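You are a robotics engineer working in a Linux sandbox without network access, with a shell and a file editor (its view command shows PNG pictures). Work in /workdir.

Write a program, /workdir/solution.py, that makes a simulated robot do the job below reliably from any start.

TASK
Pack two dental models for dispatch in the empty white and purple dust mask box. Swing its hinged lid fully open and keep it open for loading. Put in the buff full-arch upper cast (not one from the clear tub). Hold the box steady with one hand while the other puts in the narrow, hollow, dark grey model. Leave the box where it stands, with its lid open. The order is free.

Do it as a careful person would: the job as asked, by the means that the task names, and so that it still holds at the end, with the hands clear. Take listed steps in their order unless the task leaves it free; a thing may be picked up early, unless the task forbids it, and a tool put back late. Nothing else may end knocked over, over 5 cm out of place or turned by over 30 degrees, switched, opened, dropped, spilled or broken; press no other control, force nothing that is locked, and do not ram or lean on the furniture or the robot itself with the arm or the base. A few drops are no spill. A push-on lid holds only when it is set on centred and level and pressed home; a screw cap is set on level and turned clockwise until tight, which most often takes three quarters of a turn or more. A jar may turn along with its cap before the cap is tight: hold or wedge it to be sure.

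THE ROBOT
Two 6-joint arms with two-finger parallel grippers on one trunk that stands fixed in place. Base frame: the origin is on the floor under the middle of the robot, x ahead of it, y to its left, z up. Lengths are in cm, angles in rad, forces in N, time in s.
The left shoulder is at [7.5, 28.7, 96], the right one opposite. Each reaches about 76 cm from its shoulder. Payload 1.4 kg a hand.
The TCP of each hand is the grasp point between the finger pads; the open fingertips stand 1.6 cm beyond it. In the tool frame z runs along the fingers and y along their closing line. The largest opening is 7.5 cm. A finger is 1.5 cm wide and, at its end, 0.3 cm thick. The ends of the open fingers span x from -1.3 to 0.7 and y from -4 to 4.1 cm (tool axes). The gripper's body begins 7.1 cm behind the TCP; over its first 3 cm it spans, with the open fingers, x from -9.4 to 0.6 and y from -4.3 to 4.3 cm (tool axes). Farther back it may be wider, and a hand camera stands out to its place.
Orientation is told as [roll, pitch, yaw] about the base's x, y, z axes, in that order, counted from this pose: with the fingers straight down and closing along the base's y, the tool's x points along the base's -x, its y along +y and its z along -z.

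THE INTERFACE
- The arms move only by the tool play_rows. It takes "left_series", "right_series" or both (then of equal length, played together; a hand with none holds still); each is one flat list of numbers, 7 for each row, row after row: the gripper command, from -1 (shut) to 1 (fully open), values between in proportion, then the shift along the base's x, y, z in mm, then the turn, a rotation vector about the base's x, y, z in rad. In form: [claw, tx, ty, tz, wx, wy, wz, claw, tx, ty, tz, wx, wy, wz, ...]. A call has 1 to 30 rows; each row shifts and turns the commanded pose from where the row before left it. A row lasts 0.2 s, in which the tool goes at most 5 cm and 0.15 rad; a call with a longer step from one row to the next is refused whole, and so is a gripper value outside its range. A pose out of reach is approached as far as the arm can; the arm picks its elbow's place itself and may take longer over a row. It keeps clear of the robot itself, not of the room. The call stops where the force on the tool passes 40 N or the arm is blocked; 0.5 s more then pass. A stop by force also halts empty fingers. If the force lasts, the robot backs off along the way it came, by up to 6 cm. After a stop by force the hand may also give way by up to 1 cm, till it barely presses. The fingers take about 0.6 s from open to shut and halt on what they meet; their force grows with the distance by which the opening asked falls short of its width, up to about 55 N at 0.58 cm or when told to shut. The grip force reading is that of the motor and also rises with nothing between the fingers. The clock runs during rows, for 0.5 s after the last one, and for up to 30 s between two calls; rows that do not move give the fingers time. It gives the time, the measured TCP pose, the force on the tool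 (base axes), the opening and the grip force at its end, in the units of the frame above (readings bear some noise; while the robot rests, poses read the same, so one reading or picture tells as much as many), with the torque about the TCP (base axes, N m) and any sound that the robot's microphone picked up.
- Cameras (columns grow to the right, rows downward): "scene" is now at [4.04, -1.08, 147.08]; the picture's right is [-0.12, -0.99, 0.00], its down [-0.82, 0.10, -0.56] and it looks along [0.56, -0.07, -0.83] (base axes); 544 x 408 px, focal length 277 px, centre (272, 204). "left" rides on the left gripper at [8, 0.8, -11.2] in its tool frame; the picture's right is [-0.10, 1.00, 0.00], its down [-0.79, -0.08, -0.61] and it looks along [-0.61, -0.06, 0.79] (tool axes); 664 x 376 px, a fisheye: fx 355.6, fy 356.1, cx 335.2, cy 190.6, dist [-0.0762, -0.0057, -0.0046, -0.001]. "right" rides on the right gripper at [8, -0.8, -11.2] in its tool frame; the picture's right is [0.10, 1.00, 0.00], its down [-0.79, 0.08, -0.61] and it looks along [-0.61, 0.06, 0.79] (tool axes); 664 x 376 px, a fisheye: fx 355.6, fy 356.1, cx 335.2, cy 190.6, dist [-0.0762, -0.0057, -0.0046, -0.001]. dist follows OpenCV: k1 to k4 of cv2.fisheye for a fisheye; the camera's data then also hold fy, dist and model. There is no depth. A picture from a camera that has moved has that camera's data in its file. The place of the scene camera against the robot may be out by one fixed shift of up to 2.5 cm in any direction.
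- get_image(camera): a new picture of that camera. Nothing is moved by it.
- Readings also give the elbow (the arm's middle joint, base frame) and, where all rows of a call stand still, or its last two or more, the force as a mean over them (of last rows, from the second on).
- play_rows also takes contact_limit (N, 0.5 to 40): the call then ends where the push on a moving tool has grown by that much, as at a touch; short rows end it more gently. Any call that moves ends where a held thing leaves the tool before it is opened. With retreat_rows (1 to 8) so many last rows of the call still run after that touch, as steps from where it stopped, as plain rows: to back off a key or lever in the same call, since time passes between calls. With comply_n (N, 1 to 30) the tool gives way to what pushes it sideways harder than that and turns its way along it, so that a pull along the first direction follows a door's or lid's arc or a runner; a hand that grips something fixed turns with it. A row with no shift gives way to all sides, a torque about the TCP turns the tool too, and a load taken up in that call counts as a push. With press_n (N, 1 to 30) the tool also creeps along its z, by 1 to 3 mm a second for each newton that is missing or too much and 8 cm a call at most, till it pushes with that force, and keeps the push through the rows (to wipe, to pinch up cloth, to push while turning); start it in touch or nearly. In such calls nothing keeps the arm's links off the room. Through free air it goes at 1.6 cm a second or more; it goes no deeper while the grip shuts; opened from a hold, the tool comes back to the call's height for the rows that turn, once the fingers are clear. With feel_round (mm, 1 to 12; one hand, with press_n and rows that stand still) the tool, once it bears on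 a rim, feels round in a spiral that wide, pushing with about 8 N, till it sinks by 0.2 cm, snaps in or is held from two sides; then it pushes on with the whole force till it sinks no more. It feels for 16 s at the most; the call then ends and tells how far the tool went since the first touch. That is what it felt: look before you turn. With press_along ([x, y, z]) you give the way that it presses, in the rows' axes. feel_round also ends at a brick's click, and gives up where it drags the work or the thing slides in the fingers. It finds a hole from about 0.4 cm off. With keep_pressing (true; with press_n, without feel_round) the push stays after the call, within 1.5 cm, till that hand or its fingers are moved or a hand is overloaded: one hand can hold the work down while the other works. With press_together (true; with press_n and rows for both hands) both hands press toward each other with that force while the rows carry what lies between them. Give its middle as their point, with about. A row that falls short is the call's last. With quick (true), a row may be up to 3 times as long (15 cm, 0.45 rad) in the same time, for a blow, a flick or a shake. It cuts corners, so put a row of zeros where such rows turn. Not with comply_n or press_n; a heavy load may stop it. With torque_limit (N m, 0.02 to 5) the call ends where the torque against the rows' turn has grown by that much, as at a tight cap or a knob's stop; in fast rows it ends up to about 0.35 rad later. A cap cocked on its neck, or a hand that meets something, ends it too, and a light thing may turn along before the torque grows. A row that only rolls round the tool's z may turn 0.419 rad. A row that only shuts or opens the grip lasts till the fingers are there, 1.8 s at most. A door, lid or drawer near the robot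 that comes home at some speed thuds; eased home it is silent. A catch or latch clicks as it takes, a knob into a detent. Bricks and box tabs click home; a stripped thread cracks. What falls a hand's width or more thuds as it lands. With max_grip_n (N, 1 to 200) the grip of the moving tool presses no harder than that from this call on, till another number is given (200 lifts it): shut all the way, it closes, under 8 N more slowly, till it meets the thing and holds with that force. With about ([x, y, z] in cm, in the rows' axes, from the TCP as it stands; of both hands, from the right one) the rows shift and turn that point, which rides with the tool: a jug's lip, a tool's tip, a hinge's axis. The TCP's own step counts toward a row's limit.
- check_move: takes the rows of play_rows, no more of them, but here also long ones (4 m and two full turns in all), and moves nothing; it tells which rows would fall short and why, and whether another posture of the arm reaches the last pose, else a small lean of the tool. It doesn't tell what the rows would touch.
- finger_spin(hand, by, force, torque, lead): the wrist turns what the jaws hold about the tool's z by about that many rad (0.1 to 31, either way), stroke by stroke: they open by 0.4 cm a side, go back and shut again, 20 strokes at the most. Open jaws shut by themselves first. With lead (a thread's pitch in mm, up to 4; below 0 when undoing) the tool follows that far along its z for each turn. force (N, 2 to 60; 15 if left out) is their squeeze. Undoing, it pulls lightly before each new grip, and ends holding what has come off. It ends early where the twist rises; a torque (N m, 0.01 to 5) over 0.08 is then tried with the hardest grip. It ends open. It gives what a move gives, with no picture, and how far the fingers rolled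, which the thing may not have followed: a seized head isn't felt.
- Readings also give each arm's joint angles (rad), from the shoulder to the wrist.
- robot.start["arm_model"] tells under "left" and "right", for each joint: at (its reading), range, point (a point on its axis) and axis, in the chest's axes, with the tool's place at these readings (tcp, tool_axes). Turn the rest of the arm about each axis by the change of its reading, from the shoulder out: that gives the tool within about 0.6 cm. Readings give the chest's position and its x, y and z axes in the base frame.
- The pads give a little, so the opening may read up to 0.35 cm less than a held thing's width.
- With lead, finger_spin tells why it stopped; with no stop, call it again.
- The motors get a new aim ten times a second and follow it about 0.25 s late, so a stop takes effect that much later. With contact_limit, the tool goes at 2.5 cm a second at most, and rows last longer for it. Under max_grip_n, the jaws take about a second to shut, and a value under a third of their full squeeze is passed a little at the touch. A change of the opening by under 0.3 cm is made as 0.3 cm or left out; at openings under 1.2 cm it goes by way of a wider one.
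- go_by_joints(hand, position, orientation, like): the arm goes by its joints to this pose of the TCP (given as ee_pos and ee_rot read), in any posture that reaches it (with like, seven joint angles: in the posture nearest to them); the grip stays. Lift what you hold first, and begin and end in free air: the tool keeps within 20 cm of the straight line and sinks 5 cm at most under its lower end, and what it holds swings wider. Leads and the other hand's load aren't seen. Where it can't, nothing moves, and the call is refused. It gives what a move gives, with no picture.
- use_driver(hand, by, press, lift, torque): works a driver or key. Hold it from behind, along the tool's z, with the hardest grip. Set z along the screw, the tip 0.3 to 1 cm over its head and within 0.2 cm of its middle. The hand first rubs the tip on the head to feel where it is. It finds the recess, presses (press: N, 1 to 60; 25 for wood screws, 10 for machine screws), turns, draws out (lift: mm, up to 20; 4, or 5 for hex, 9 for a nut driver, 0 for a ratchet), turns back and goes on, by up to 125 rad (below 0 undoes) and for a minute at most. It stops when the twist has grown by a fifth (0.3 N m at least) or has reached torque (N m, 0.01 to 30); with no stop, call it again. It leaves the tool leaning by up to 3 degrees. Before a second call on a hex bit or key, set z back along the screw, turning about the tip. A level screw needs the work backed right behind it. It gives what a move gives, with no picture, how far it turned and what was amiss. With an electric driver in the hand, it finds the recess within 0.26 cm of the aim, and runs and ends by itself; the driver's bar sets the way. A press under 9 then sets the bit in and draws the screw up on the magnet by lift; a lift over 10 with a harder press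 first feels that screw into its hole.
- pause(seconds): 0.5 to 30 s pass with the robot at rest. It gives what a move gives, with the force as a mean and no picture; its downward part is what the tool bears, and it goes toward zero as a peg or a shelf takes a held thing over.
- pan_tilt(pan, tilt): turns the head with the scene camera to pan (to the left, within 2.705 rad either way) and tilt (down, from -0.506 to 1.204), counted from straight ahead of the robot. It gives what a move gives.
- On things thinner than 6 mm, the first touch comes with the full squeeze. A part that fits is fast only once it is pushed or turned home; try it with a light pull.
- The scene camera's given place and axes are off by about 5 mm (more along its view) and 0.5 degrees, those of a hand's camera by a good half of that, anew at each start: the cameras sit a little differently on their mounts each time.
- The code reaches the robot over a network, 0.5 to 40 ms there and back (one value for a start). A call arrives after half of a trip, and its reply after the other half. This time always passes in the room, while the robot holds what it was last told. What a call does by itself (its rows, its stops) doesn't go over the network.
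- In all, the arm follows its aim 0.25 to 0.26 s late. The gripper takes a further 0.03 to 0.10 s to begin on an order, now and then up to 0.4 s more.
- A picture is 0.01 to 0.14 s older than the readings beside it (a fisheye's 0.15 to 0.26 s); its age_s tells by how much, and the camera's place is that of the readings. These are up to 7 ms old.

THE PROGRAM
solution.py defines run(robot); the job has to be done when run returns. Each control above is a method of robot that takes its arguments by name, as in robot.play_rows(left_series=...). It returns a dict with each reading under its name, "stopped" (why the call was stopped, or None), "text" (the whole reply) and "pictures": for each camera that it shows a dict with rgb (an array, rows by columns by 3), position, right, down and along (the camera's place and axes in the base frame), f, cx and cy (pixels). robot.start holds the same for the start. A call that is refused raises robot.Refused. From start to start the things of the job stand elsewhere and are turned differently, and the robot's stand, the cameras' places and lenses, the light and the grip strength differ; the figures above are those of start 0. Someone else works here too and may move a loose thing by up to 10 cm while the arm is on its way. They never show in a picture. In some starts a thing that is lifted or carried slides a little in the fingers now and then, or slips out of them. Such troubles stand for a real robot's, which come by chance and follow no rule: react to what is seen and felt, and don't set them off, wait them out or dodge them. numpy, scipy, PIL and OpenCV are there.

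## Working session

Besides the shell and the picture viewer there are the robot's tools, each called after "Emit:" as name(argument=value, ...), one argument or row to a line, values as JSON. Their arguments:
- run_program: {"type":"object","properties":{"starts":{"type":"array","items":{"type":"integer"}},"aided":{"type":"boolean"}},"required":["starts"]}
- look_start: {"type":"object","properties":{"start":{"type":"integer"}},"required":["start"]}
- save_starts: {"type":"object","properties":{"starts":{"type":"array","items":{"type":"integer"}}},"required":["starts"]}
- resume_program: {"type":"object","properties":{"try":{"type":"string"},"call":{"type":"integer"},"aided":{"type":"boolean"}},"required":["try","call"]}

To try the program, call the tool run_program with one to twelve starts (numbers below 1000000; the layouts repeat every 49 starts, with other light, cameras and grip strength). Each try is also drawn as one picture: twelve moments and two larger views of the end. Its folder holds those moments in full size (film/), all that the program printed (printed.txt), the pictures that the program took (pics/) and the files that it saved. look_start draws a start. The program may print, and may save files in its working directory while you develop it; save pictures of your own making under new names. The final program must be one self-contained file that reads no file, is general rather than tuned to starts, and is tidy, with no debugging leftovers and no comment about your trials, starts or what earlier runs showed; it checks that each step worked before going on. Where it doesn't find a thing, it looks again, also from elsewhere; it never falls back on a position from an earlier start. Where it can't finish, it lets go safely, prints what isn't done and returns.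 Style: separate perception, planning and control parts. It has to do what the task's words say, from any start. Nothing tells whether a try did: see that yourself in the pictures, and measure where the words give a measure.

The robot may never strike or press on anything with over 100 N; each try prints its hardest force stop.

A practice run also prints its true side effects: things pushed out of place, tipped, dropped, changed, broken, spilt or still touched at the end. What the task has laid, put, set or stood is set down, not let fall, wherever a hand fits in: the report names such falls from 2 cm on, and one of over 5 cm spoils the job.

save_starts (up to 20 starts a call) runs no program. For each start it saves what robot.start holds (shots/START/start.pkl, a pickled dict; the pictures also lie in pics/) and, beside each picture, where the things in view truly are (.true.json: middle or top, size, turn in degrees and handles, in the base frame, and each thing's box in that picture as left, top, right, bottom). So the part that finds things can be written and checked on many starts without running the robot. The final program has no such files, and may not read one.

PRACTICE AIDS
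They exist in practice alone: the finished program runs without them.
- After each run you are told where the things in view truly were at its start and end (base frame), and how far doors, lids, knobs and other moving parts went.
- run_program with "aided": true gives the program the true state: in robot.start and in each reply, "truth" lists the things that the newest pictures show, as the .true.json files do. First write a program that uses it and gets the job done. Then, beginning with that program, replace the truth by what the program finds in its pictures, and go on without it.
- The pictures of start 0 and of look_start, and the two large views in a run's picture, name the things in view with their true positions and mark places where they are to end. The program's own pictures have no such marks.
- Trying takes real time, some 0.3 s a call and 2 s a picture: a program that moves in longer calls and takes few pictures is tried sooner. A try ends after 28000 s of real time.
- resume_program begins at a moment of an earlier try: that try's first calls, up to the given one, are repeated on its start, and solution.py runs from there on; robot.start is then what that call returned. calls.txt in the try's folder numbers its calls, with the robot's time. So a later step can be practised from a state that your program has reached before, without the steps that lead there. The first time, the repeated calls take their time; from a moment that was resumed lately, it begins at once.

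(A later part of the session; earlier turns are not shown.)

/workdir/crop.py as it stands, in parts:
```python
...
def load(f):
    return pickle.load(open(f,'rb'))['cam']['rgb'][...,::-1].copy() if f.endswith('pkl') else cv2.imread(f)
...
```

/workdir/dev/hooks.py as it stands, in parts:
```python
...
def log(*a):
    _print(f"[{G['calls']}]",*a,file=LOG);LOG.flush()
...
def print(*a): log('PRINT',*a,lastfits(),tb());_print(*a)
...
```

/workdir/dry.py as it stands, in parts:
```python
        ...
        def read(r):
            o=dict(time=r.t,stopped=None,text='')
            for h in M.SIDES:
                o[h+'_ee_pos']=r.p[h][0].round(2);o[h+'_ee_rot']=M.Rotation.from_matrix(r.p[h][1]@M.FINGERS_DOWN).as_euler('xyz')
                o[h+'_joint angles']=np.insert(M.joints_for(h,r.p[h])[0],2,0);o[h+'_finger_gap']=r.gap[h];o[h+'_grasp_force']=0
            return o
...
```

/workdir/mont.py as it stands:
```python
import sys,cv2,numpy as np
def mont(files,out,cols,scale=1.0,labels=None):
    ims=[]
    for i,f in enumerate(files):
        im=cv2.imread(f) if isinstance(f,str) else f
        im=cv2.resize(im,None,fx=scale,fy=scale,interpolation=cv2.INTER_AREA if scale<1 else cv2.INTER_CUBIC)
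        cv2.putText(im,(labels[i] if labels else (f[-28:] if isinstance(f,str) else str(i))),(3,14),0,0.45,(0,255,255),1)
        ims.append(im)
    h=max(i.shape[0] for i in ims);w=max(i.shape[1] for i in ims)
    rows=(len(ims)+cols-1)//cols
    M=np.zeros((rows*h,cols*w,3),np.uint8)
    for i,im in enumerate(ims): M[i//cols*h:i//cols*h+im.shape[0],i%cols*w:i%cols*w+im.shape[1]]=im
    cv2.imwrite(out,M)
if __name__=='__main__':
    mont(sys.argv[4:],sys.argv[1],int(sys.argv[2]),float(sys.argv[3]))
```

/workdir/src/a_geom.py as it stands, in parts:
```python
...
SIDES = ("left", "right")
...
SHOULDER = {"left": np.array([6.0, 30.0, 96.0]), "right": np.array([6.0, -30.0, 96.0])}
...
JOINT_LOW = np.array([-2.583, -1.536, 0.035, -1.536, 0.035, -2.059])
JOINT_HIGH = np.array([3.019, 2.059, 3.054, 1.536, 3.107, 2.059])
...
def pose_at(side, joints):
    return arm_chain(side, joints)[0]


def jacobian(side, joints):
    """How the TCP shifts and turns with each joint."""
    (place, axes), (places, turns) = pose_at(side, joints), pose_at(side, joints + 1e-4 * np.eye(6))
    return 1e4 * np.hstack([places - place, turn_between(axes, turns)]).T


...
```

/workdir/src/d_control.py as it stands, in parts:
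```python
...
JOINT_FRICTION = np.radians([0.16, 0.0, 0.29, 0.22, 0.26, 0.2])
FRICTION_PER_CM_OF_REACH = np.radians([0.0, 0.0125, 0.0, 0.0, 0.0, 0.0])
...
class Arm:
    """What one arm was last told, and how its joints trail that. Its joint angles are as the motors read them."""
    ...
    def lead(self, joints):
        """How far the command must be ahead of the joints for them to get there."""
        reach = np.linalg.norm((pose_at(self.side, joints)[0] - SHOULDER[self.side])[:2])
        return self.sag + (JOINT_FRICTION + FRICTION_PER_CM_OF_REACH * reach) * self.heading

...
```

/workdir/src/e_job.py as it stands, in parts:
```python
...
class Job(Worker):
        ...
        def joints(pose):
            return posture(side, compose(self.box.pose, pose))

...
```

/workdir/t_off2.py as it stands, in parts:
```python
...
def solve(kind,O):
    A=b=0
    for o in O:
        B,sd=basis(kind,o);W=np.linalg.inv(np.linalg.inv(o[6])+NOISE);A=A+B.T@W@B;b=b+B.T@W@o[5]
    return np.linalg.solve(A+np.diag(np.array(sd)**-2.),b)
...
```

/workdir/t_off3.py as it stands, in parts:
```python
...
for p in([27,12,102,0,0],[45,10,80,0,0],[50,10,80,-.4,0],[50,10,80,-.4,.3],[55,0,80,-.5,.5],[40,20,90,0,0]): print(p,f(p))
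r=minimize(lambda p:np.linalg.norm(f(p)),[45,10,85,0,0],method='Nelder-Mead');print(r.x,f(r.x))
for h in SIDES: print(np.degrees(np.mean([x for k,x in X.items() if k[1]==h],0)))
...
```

View /workdir/v/b.png

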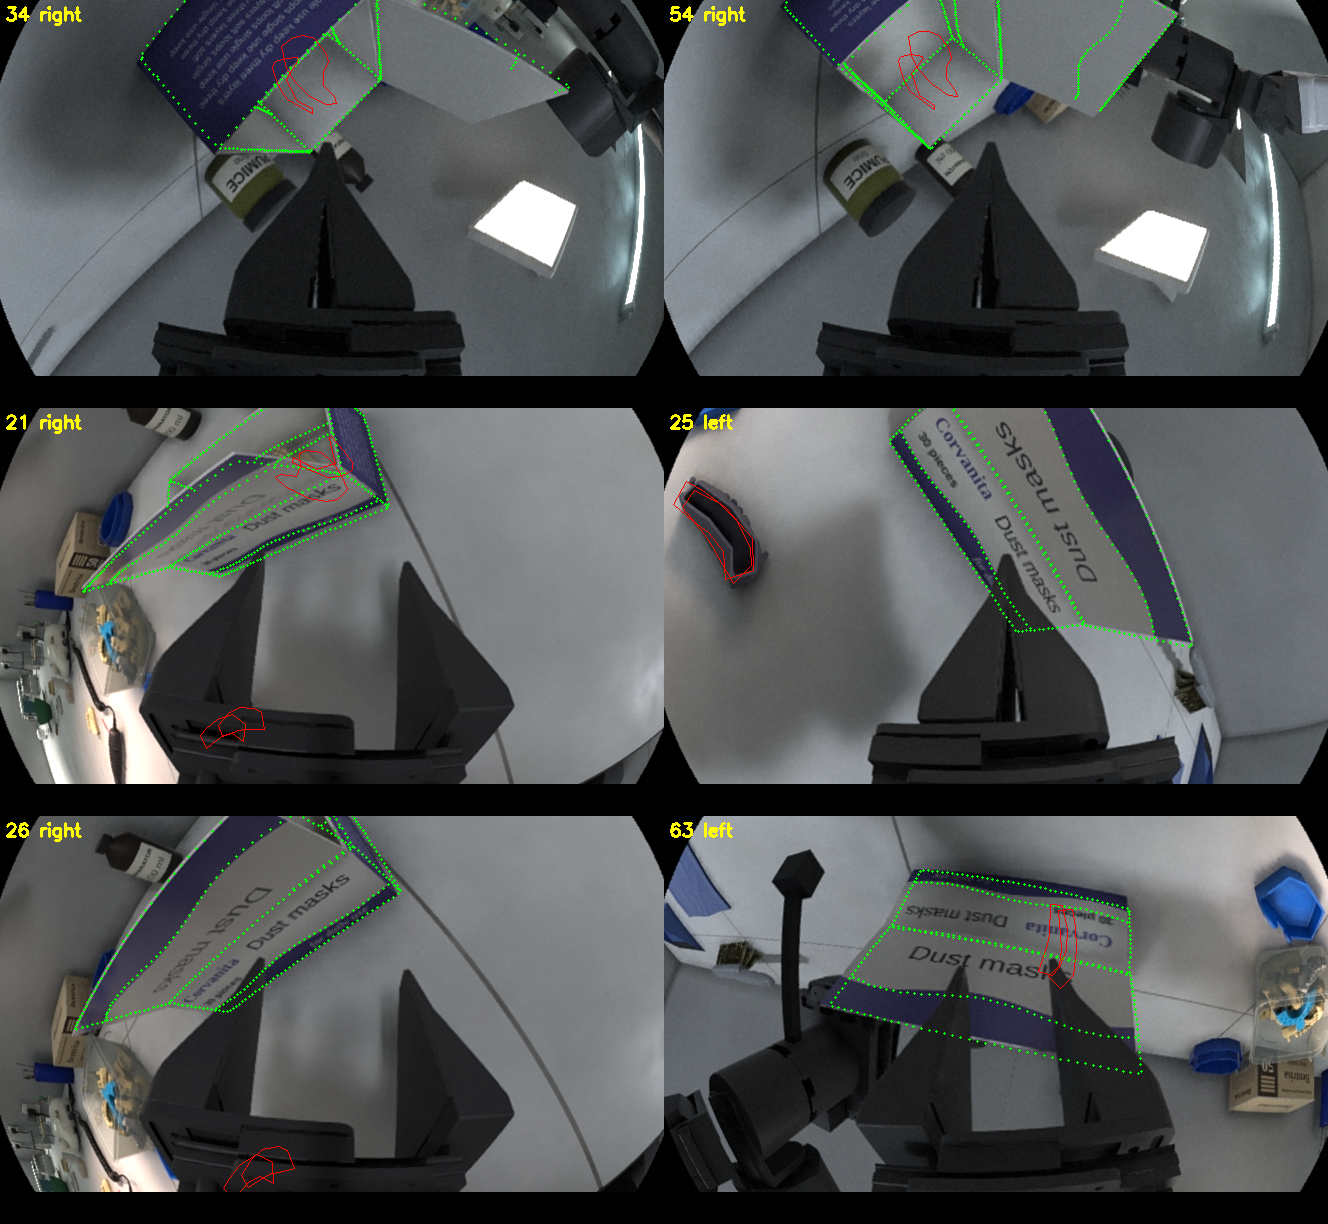

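```bash
cd /workdir && cat > t_jl2.py <<'E'
from lib import *
D=np.degrees
np.set_printoptions(precision=2,suppress=True,linewidth=200,sign=' ',floatmode='fixed')
J=pickle.load(open('runs/019_start17/joints.pkl','rb'))
print('17 right long moves',[(c,D(aim-q1)[1:4].round(1).tolist()) for c,h,q0,aim,q1,hd,sag,n in J if h=='right' and n>20 and 50<c<260][::2])
R=[]
for f in glob.glob('runs/01[89]*/joints.pkl'):
    if 'start17' in f: continue
    last={}
    for c,h,q0,aim,q1,hd,sag,n in pickle.load(open(f,'rb')):
        a=Arm(h,q1);a.heading=hd;a.sag=sag
        res=aim-q1-a.lead(aim)
        if h in last and np.abs(q1-q0).max()>0.003: R.append((q1[2],np.abs(q1-q0).max(),*res,*(aim-q1-a.lead(aim)+sag)))
        last[h]=aim
R=np.array(R)
for lo,hi in ((0.2,.4),(.4,.45),(.45,.5),(.5,.55),(.55,.6),(.6,.7),(.7,.8),(.8,1),(1,1.3),(1.3,3)):
    for nm,m2 in (('short',R[:,1]<.15),('long',R[:,1]>.5)):
        m=(R[:,0]>=lo)&(R[:,0]<hi)&m2
        if m.sum(): print(lo,hi,nm,m.sum(),'mean',D(R[m,3:6].mean(0)),'sd',D(R[m,3:6].std(0)))
print(JOINT_LOW,JOINT_HIGH)
E
OMP_NUM_THREADS=1 python t_jl2.py; sed -n '/^def joints_for/,/^def arm_balls/p' src/a_geom.py | head -60
```

```text
17 right long moves [(51, [-0.5, 0.6, 0.1]), (67, [0.0, 0.0, 0.0]), (73, [-0.4, 0.3, 0.2]), (97, [-0.5, 0.1, 0.1]), (117, [-0.6, 0.3, 0.1]), (124, [-0.5, 0.2, 0.4]), (153, [-0.7, 4.8, -2.5]), (180, [-1.5, 8.0, -4.4]), (188, [-1.5, 8.9, -4.5]), (224, [-1.2, 8.5, -4.5]), (249, [-1.2, 7.9, -4.6])]
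0.2 0.4 short 4 mean [-0.33  1.13 -0.48] sd [ 0.69  1.74  0.81]
0.2 0.4 long 1 mean [-1.74  3.36 -1.85] sd [ 0.00  0.00  0.00]
0.4 0.45 short 5 mean [-0.07 -0.27  0.42] sd [ 1.15  1.45  1.21]
0.4 0.45 long 2 mean [-0.33 -0.15  0.25] sd [ 0.42  0.64  0.16]
0.45 0.5 short 12 mean [ 0.36 -0.54  0.05] sd [ 0.46  1.06  0.98]
0.45 0.5 long 1 mean [ 0.51 -1.23  0.96] sd [ 0.00  0.00  0.00]
0.5 0.55 short 19 mean [-0.06 -0.14  0.01] sd [ 0.78  1.65  0.92]
0.5 0.55 long 3 mean [-1.37  2.42 -1.43] sd [ 0.21  0.25  0.02]
0.55 0.6 short 22 mean [ 0.01 -0.10  0.05] sd [ 0.64  0.99  0.75]
0.55 0.6 long 2 mean [-0.26  0.60 -0.16] sd [ 0.26  0.60  0.43]
0.6 0.7 short 79 mean [-0.00  0.07  0.10] sd [ 0.46  0.88  0.69]
0.6 0.7 long 10 mean [-0.16  0.06 -0.25] sd [ 0.65  1.24  0.73]
0.7 0.8 short 137 mean [ 0.04 -0.06  0.07] sd [ 0.38  0.65  0.54]
0.7 0.8 long 39 mean [-0.07 -0.09 -0.05] sd [ 0.40  0.77  0.48]
0.8 1 short 187 mean [ 0.01 -0.07  0.01] sd [ 0.32  0.57  0.55]
0.8 1 long 56 mean [ 0.03 -0.35  0.13] sd [ 0.49  1.03  0.74]
1 1.3 short 166 mean [ 0.02 -0.10  0.14] sd [ 0.31  0.49  0.45]
1 1.3 long 38 mean [ 0.01 -0.25  0.00] sd [ 0.28  0.61  0.42]
1.3 3 short 207 mean [-0.01 -0.06  0.07] sd [ 0.23  0.30  0.33]
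1.3 3 long 255 mean [-0.04 -0.15 -0.02] sd [ 0.27  0.41  0.33]
[-2.58 -1.54  0.04 -1.54  0.04 -2.06] [ 3.02  2.06  3.05  1.54  3.11  2.06]
def joints_for(side, pose):
    """Joint angles for tool poses, or as near as the arm gets, and how many cm it could still stretch."""
    position, axes = pose
    sign = JOINT_SIGN[side]
    wrist = position + axes @ WRIST_IN_TOOL - SHOULDER[side]
    heading = np.arctan2(wrist[..., 1], wrist[..., 0])
    cos, sin = np.cos(heading)[..., None], np.sin(heading)[..., None]
    outward = axes[..., 0, :] * cos + axes[..., 1, :] * sin
    across = axes[..., 1, :] * cos - axes[..., 0, :] * sin
    pitch = np.arctan2(axes[..., 2, 2], outward[..., 2])
    out = np.hypot(wrist[..., 0], wrist[..., 1]) - SHOULDER_OFFSET - WRIST_LINK * np.cos(pitch)
    up = wrist[..., 2] - WRIST_LINK * np.sin(pitch)
    spare, slope = UPPER_ARM + FOREARM - np.hypot(out, up), np.arctan2(up, out)
    span = UPPER_ARM + FOREARM - np.maximum(spare, 0.2)
    excess = UPPER_ARM ** 2 - FOREARM ** 2
    at_shoulder = np.arccos(np.clip((span ** 2 + excess) / (2 * UPPER_ARM * span), -1, 1))
    at_wrist = np.arccos(np.clip((span ** 2 - excess) / (2 * FOREARM * span), -1, 1))
    lift = np.pi / 2 - slope - at_shoulder
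    elbow = FOREARM_BEND - lift - slope + at_wrist
    joints = np.stack([sign * heading, lift, elbow, np.pi / 2 - lift - elbow - pitch,
                       np.pi / 2 - sign * np.arcsin(np.clip(across[..., 2], -1, 1)),
                       sign * np.arctan2(across[..., 0], across[..., 1])], -1)
    return joints, spare


def posture(side, pose):
    return joints_for(side, pose)[0]


def arm_chain(side, joints):
    """The tool pose at these joint angles, and the points and directions along the arm."""
    q = np.moveaxis(np.asarray(joints, float), -1, 0)
    sign = JOINT_SIGN[side]
    plane = about(2, sign * q[0])
    outward, across = plane[..., 0], plane[..., 1]

    def rising(angle):
        return outward * np.cos(angle)[..., None] + UP * np.sin(angle)[..., None]

    pitch = np.pi / 2 - q[1] - q[2] - q[3]
    elbow = SHOULDER[side] + SHOULDER_OFFSET * outward + UPPER_ARM * rising(np.pi / 2 - q[1])
    knuckle = elbow + FOREARM * rising(FOREARM_BEND - q[1] - q[2])
    wrist = knuckle + WRIST_LINK * rising(pitch)
    axes = tool_axes(sign * q[0], pitch + np.pi / 2, -sign * (q[4] - np.pi / 2), sign * q[5])
    links = dict(elbow=elbow, knuckle=knuckle, wrist=wrist, across=across, back=rising(pitch + np.pi / 2))
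    return (wrist - axes @ WRIST_IN_TOOL, axes), links


def pose_at(side, joints):
    return arm_chain(side, joints)[0]


def jacobian(side, joints):
    """How the TCP shifts and turns with each joint."""
    (place, axes), (places, turns) = pose_at(side, joints), pose_at(side, joints + 1e-4 * np.eye(6))
    return 1e4 * np.hstack([places - place, turn_between(axes, turns)]).T


ARM_RADII = np.array([4.2, 4.2, 4.4, 4.4, 4.2, 4.2, 4.0, 4.0])
```

```bash
cd /workdir && cat > t_kf.py <<'E'
from lib import *
from scipy.optimize import minimize
D=np.degrees;Rr=np.radians
seqs=[]
for f in sorted(glob.glob('runs/01[89]*/joints.pkl')):
    if 'start17' in f: continue
    J=pickle.load(open(f,'rb'));cnt={}
    for r in J: cnt[r[0]]=cnt.get(r[0],0)+1
    stops={int(l[1:l.index(']')]) for l in open(f.replace('joints.pkl','log.txt')) if 'NOTE' in l and 'stopped' in l}
    bears=[int(l[1:l.index(']')]) for l in open(f.replace('joints.pkl','log.txt')) if '] bear_on' in l or '] steady' in l]
    for side in SIDES:
        S=[];last=None
        for c,h,q0,aim,q1,hd,sag,n in J:
            if stops and c>=min(stops): break
            if h!=side: continue
            if last is not None and np.abs(aim-last).max()<1e-9: continue
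            last=aim
            contact=any(b-7<=c<=b+2 for b in bears) and np.abs(q1-q0).max()<.3
            reach=np.linalg.norm((pose_at(h,aim)[0]-SHOULDER[h])[:2])
            Jm=jacobian(h,q1);Ja=jacobian(h,aim)
            S.append(dict(q0=q0,aim=aim,q1=q1,hd=hd,f=JOINT_FRICTION+FRICTION_PER_CM_OF_REACH*reach,J=Jm,Ji=np.linalg.solve(Ja.T@Ja+1e-4*np.eye(6),Ja.T),free=not contact,mv=np.abs(q1-q0).max()))
        seqs.append(S)
def pred(s,b):
    c=s['aim']-b
    return np.clip(s['q0'],c-s['f'],c+s['f']) if s['mv']<.25 else c-s['f']*s['hd']
def ev(kind,p):
    E=[]
    for S in seqs:
        b=np.zeros(6)
        for s in S:
            b=b*np.exp(-s['mv']/(0.6 if kind=='cur' else p[5]))
            if s['free']:
                E.append((s['q1'][2],s['mv'],np.linalg.norm(s['J'][:3]@(pred(s,b)-s['q1']))))
                r=s['aim']-s['q1']-s['f']*s['hd']-b
                if kind=='cur': b=np.clip(b+r,-.03,.03)
                elif kind=='gain': b=np.clip(b+p[0]*r,-.03,.03)
                else:
                    P=s['Ji'][:,:3]@s['Ji'][:,:3].T*p[0]**2+np.diag(Rr([p[1],p[2],p[1],p[1],p[1],p[1]])**2)
                    R=np.diag((p[3]*s['f'])**2+Rr(p[4])**2)
                    b=b+P@np.linalg.solve(P+R,r)
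    return np.array(E)
def rep(nm,E):
    print(nm,' '.join(f"{lo}-{hi}:{np.sqrt((E[m,2]**2).mean()):.2f}/{np.percentile(E[m,2],95):.2f}({m.sum()})" for lo,hi in((0,.6),(.6,.8),(.8,1.2),(1.2,4)) for m in [(E[:,0]>lo)&(E[:,0]<=hi)&(E[:,1]<.25)]),'long',np.sqrt((E[E[:,1]>=.25,2]**2).mean()).round(2))
rep('cur',ev('cur',0))
for g in (0,.3,.5,.7): rep(f'gain{g}',ev('gain',[g,0,0,0,0,.6]))
def loss(x): E=ev('kf',np.exp(x));return (E[:,2]**2).mean()
r=minimize(loss,np.log([.2,.2,.3,.6,.1,.6]),method='Nelder-Mead',options=dict(maxfev=160))
print(np.exp(r.x).round(3));rep('kf',ev('kf',np.exp(r.x)))
E
OMP_NUM_THREADS=1 OPENBLAS_NUM_THREADS=1 python t_kf.py
```

```text
cur 0-0.6:0.75/1.22(49) 0.6-0.8:0.47/1.04(97) 0.8-1.2:0.37/0.77(101) 1.2-4:0.28/0.51(119) long 0.28
gain0 0-0.6:0.67/1.47(49) 0.6-0.8:0.57/1.08(97) 0.8-1.2:0.42/0.85(101) 1.2-4:0.30/0.55(119) long 0.3
gain0.3 0-0.6:0.62/1.37(49) 0.6-0.8:0.46/0.88(97) 0.8-1.2:0.34/0.70(101) 1.2-4:0.25/0.49(119) long 0.29
gain0.5 0-0.6:0.65/1.32(49) 0.6-0.8:0.45/0.88(97) 0.8-1.2:0.33/0.70(101) 1.2-4:0.25/0.50(119) long 0.28
gain0.7 0-0.6:0.69/1.28(49) 0.6-0.8:0.45/0.87(97) 0.8-1.2:0.34/0.69(101) 1.2-4:0.26/0.48(119) long 0.28
[0.   2.85 2.8  0.13 4.05 4.23]
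kf 0-0.6:0.65/1.33(49) 0.6-0.8:0.45/0.93(97) 0.8-1.2:0.32/0.59(101) 1.2-4:0.25/0.47(119) long 0.26
```

```bash
cd /workdir && cat > t_kf2.py <<'E'
exec(open('t_kf.py').read().split("rep('cur'")[0])
def ev2(g,tau,gl):
    E=[]
    for S in seqs:
        d=np.zeros(6)
        for s in S:
            d=d*np.exp(-s['mv']/tau);b=s['Ji']@d
            if s['free']:
                E.append((s['q1'][2],s['mv'],np.linalg.norm(s['J'][:3]@(pred(s,b)-s['q1']))))
                d=d+(g if s['mv']<.25 else gl)*s['J']@(s['aim']-s['q1']-s['f']*s['hd']-b)
    return np.array(E)
for g,tau,gl in((.3,1e9,.3),(.5,1e9,.5),(.4,1e9,.7),(.7,1e9,.7),(.5,2,.5),(.5,.6,.5)): rep(f'{g} {tau} {gl}',ev2(g,tau,gl))
E
OMP_NUM_THREADS=1 OPENBLAS_NUM_THREADS=1 python t_kf2.py; sed -n '/^MODEL = /,/^# ---/p' src/a_geom.py | head -14; grep -n "^FINGER\b" -A12 src/a_geom.py; sed -n '/^def hand_cloud/,/^def arm_bulk/p' src/a_geom.py
```

```text
0.3 1000000000.0 0.3 0-0.6:0.67/1.54(49) 0.6-0.8:0.45/0.86(97) 0.8-1.2:0.31/0.58(101) 1.2-4:0.25/0.45(119) long 0.26
0.5 1000000000.0 0.5 0-0.6:0.68/1.36(49) 0.6-0.8:0.45/0.94(97) 0.8-1.2:0.32/0.68(101) 1.2-4:0.25/0.47(119) long 0.27
0.4 1000000000.0 0.7 0-0.6:0.67/1.39(49) 0.6-0.8:0.45/0.87(97) 0.8-1.2:0.33/0.72(101) 1.2-4:0.25/0.46(119) long 0.28
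0.7 1000000000.0 0.7 0-0.6:0.70/1.32(49) 0.6-0.8:0.46/0.89(97) 0.8-1.2:0.34/0.67(101) 1.2-4:0.26/0.49(119) long 0.29
0.5 2 0.5 0-0.6:0.67/1.36(49) 0.6-0.8:0.45/0.92(97) 0.8-1.2:0.33/0.69(101) 1.2-4:0.25/0.48(119) long 0.26
0.5 0.6 0.5 0-0.6:0.66/1.38(49) 0.6-0.8:0.45/0.88(97) 0.8-1.2:0.33/0.71(101) 1.2-4:0.25/0.50(119) long 0.28
MODEL = Shape("dark model", (0, 1.2, 2.85), [
    [(-0.55, 3.35), (1.05, 3.25), (0.9, 1.4), (0.85, 0.6), (0.9, -0.45),
     (1.4, -3.2), (0.1, -3.5), (-1.0, -1.3), (-1.4, 0.6), (-1.1, 2.5)],
    [(-1.0, 3.7), (1.35, 3.6), (1.1, 1.9), (1.0, 0.9), (1.2, -0.4),
     (1.8, -3.1), (0.0, -3.3), (-1.2, -1.2), (-1.5, 0.6), (-1.3, 2.6)],
    [(0.1, 4.0), (1.6, 3.2), (0.8, 2.05), (0.95, 0.6), (1.4, -0.6),
     (2.1, -2.6), (0.8, -3.1), (0.1, -1.7), (-0.6, 0.3), (-0.9, 2.7)]],
    grips=[[(-1.45, 0.4, 1.5), (1.05, 0.7, 1.5)], [(-1.3, 2.5, 1.5), (1.15, 2.45, 1.5)],
           [(-0.7, -2.05, 1.5), (1.5, -1.4, 1.5)], [(0.0, 0.5, 0.0), (0.0, 0.5, 2.85)]], gap=5.0)


@dataclass(frozen=True)
class Box:
    """The box on the bench. Its frame: x along it, y from the lid's free edge to the hinge, z up."""
41:FINGER = np.array([[1.65, -1.1, 0.3, 0.35], [0.0, -2.6, 0.4, 0.7], [-2.0, -4.4, 0.55, 1.15],
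42-                   [-4.0, -6.7, 0.7, 2.0], [-5.5, -9.6, 0.8, 2.7], [-7.2, -9.8, 0.9, 2.8]])
43-
44-BENCH_Z = 74.0
45-HALF_LENGTH, HALF_WIDTH, RIM, CARD = 9.25, 4.6, 6.8, 0.13
46-LID_DEPTH = 2 * HALF_WIDTH
47-LID_STOP = np.radians(110)
48-
49-
50-def unit(v):
51-    v = np.asarray(v, float)
52-    return v / np.maximum(np.linalg.norm(v, axis=-1, keepdims=True), 1e-9)
53-
def hand_cloud(gap, spacing=0.9):
    """The hand's surface, padded more the farther it lies from the fingertips."""
    points = []
    for z in np.linspace(FINGER[0, 0], FINGER[-2, 0], int(7.2 / spacing) + 1):
        low, high, thick = finger_section(z)
        step = spacing * (1.0 if z > -2 else 1.5)
        if gap < 0.5:
            points += outline((low, -thick - gap / 2), (high, thick + gap / 2), z, step)
        else:
            finger = outline((low, gap / 2), (high, gap / 2 + thick), z, step)
            points += finger + [(x, -y, z) for x, y, z in finger]
    for z in (-7.2, -9.4):
        points += outline((-9.5, -4.4), (0.7, 4.4), z, 1.7 * spacing)
    balls = [(*point, 0.04 * max(-point[2], 0)) for point in points]
    balls += [(x, 0, -8.6, 1.8) for x in (-7.5, -4.4, -1.3)] + [(-8, 0, -10.5, 2.6)]
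    balls += [(-4.4, 0, z, 3.8) for z in (-11, -13.5, -16, -18.5)]
    balls += [(x, 0, -13, 1.4) for x in np.arange(-1, 7, 1.5)]
    balls += [(8.3, y, -12.5, 2.3) for y in (-0.8, 0.8)]
    return Cloud.of(balls)


@lru_cache(maxsize=None)
def hand_bulk(gap):
    """A few large balls that cover the hand."""
    finger = [(-0.8, 0.6, 1.3), (-1.7, -1.8, 2.3), (-1.4, -4.6, 2.5), (-5, -4.8, 2.8)]
    return Cloud.of([(x, sign * (gap / 2 + 0.3), z, radius) for x, z, radius in finger for sign in (-1, 1)]
                    + [(x, y, -8, 3.1) for x in (-7.4, -1.6) for y in (-2.2, 2.2)]
                    + [(-4.4, 0, -12.5, 3.6), (-4.4, 0, -17, 3.6), (2.5, 0, -13, 1.8), (5.5, 0, -13, 1.8),
                       (8.3, 0, -12.5, 2.7)])


def arm_bulk(side, joints, gap):
```

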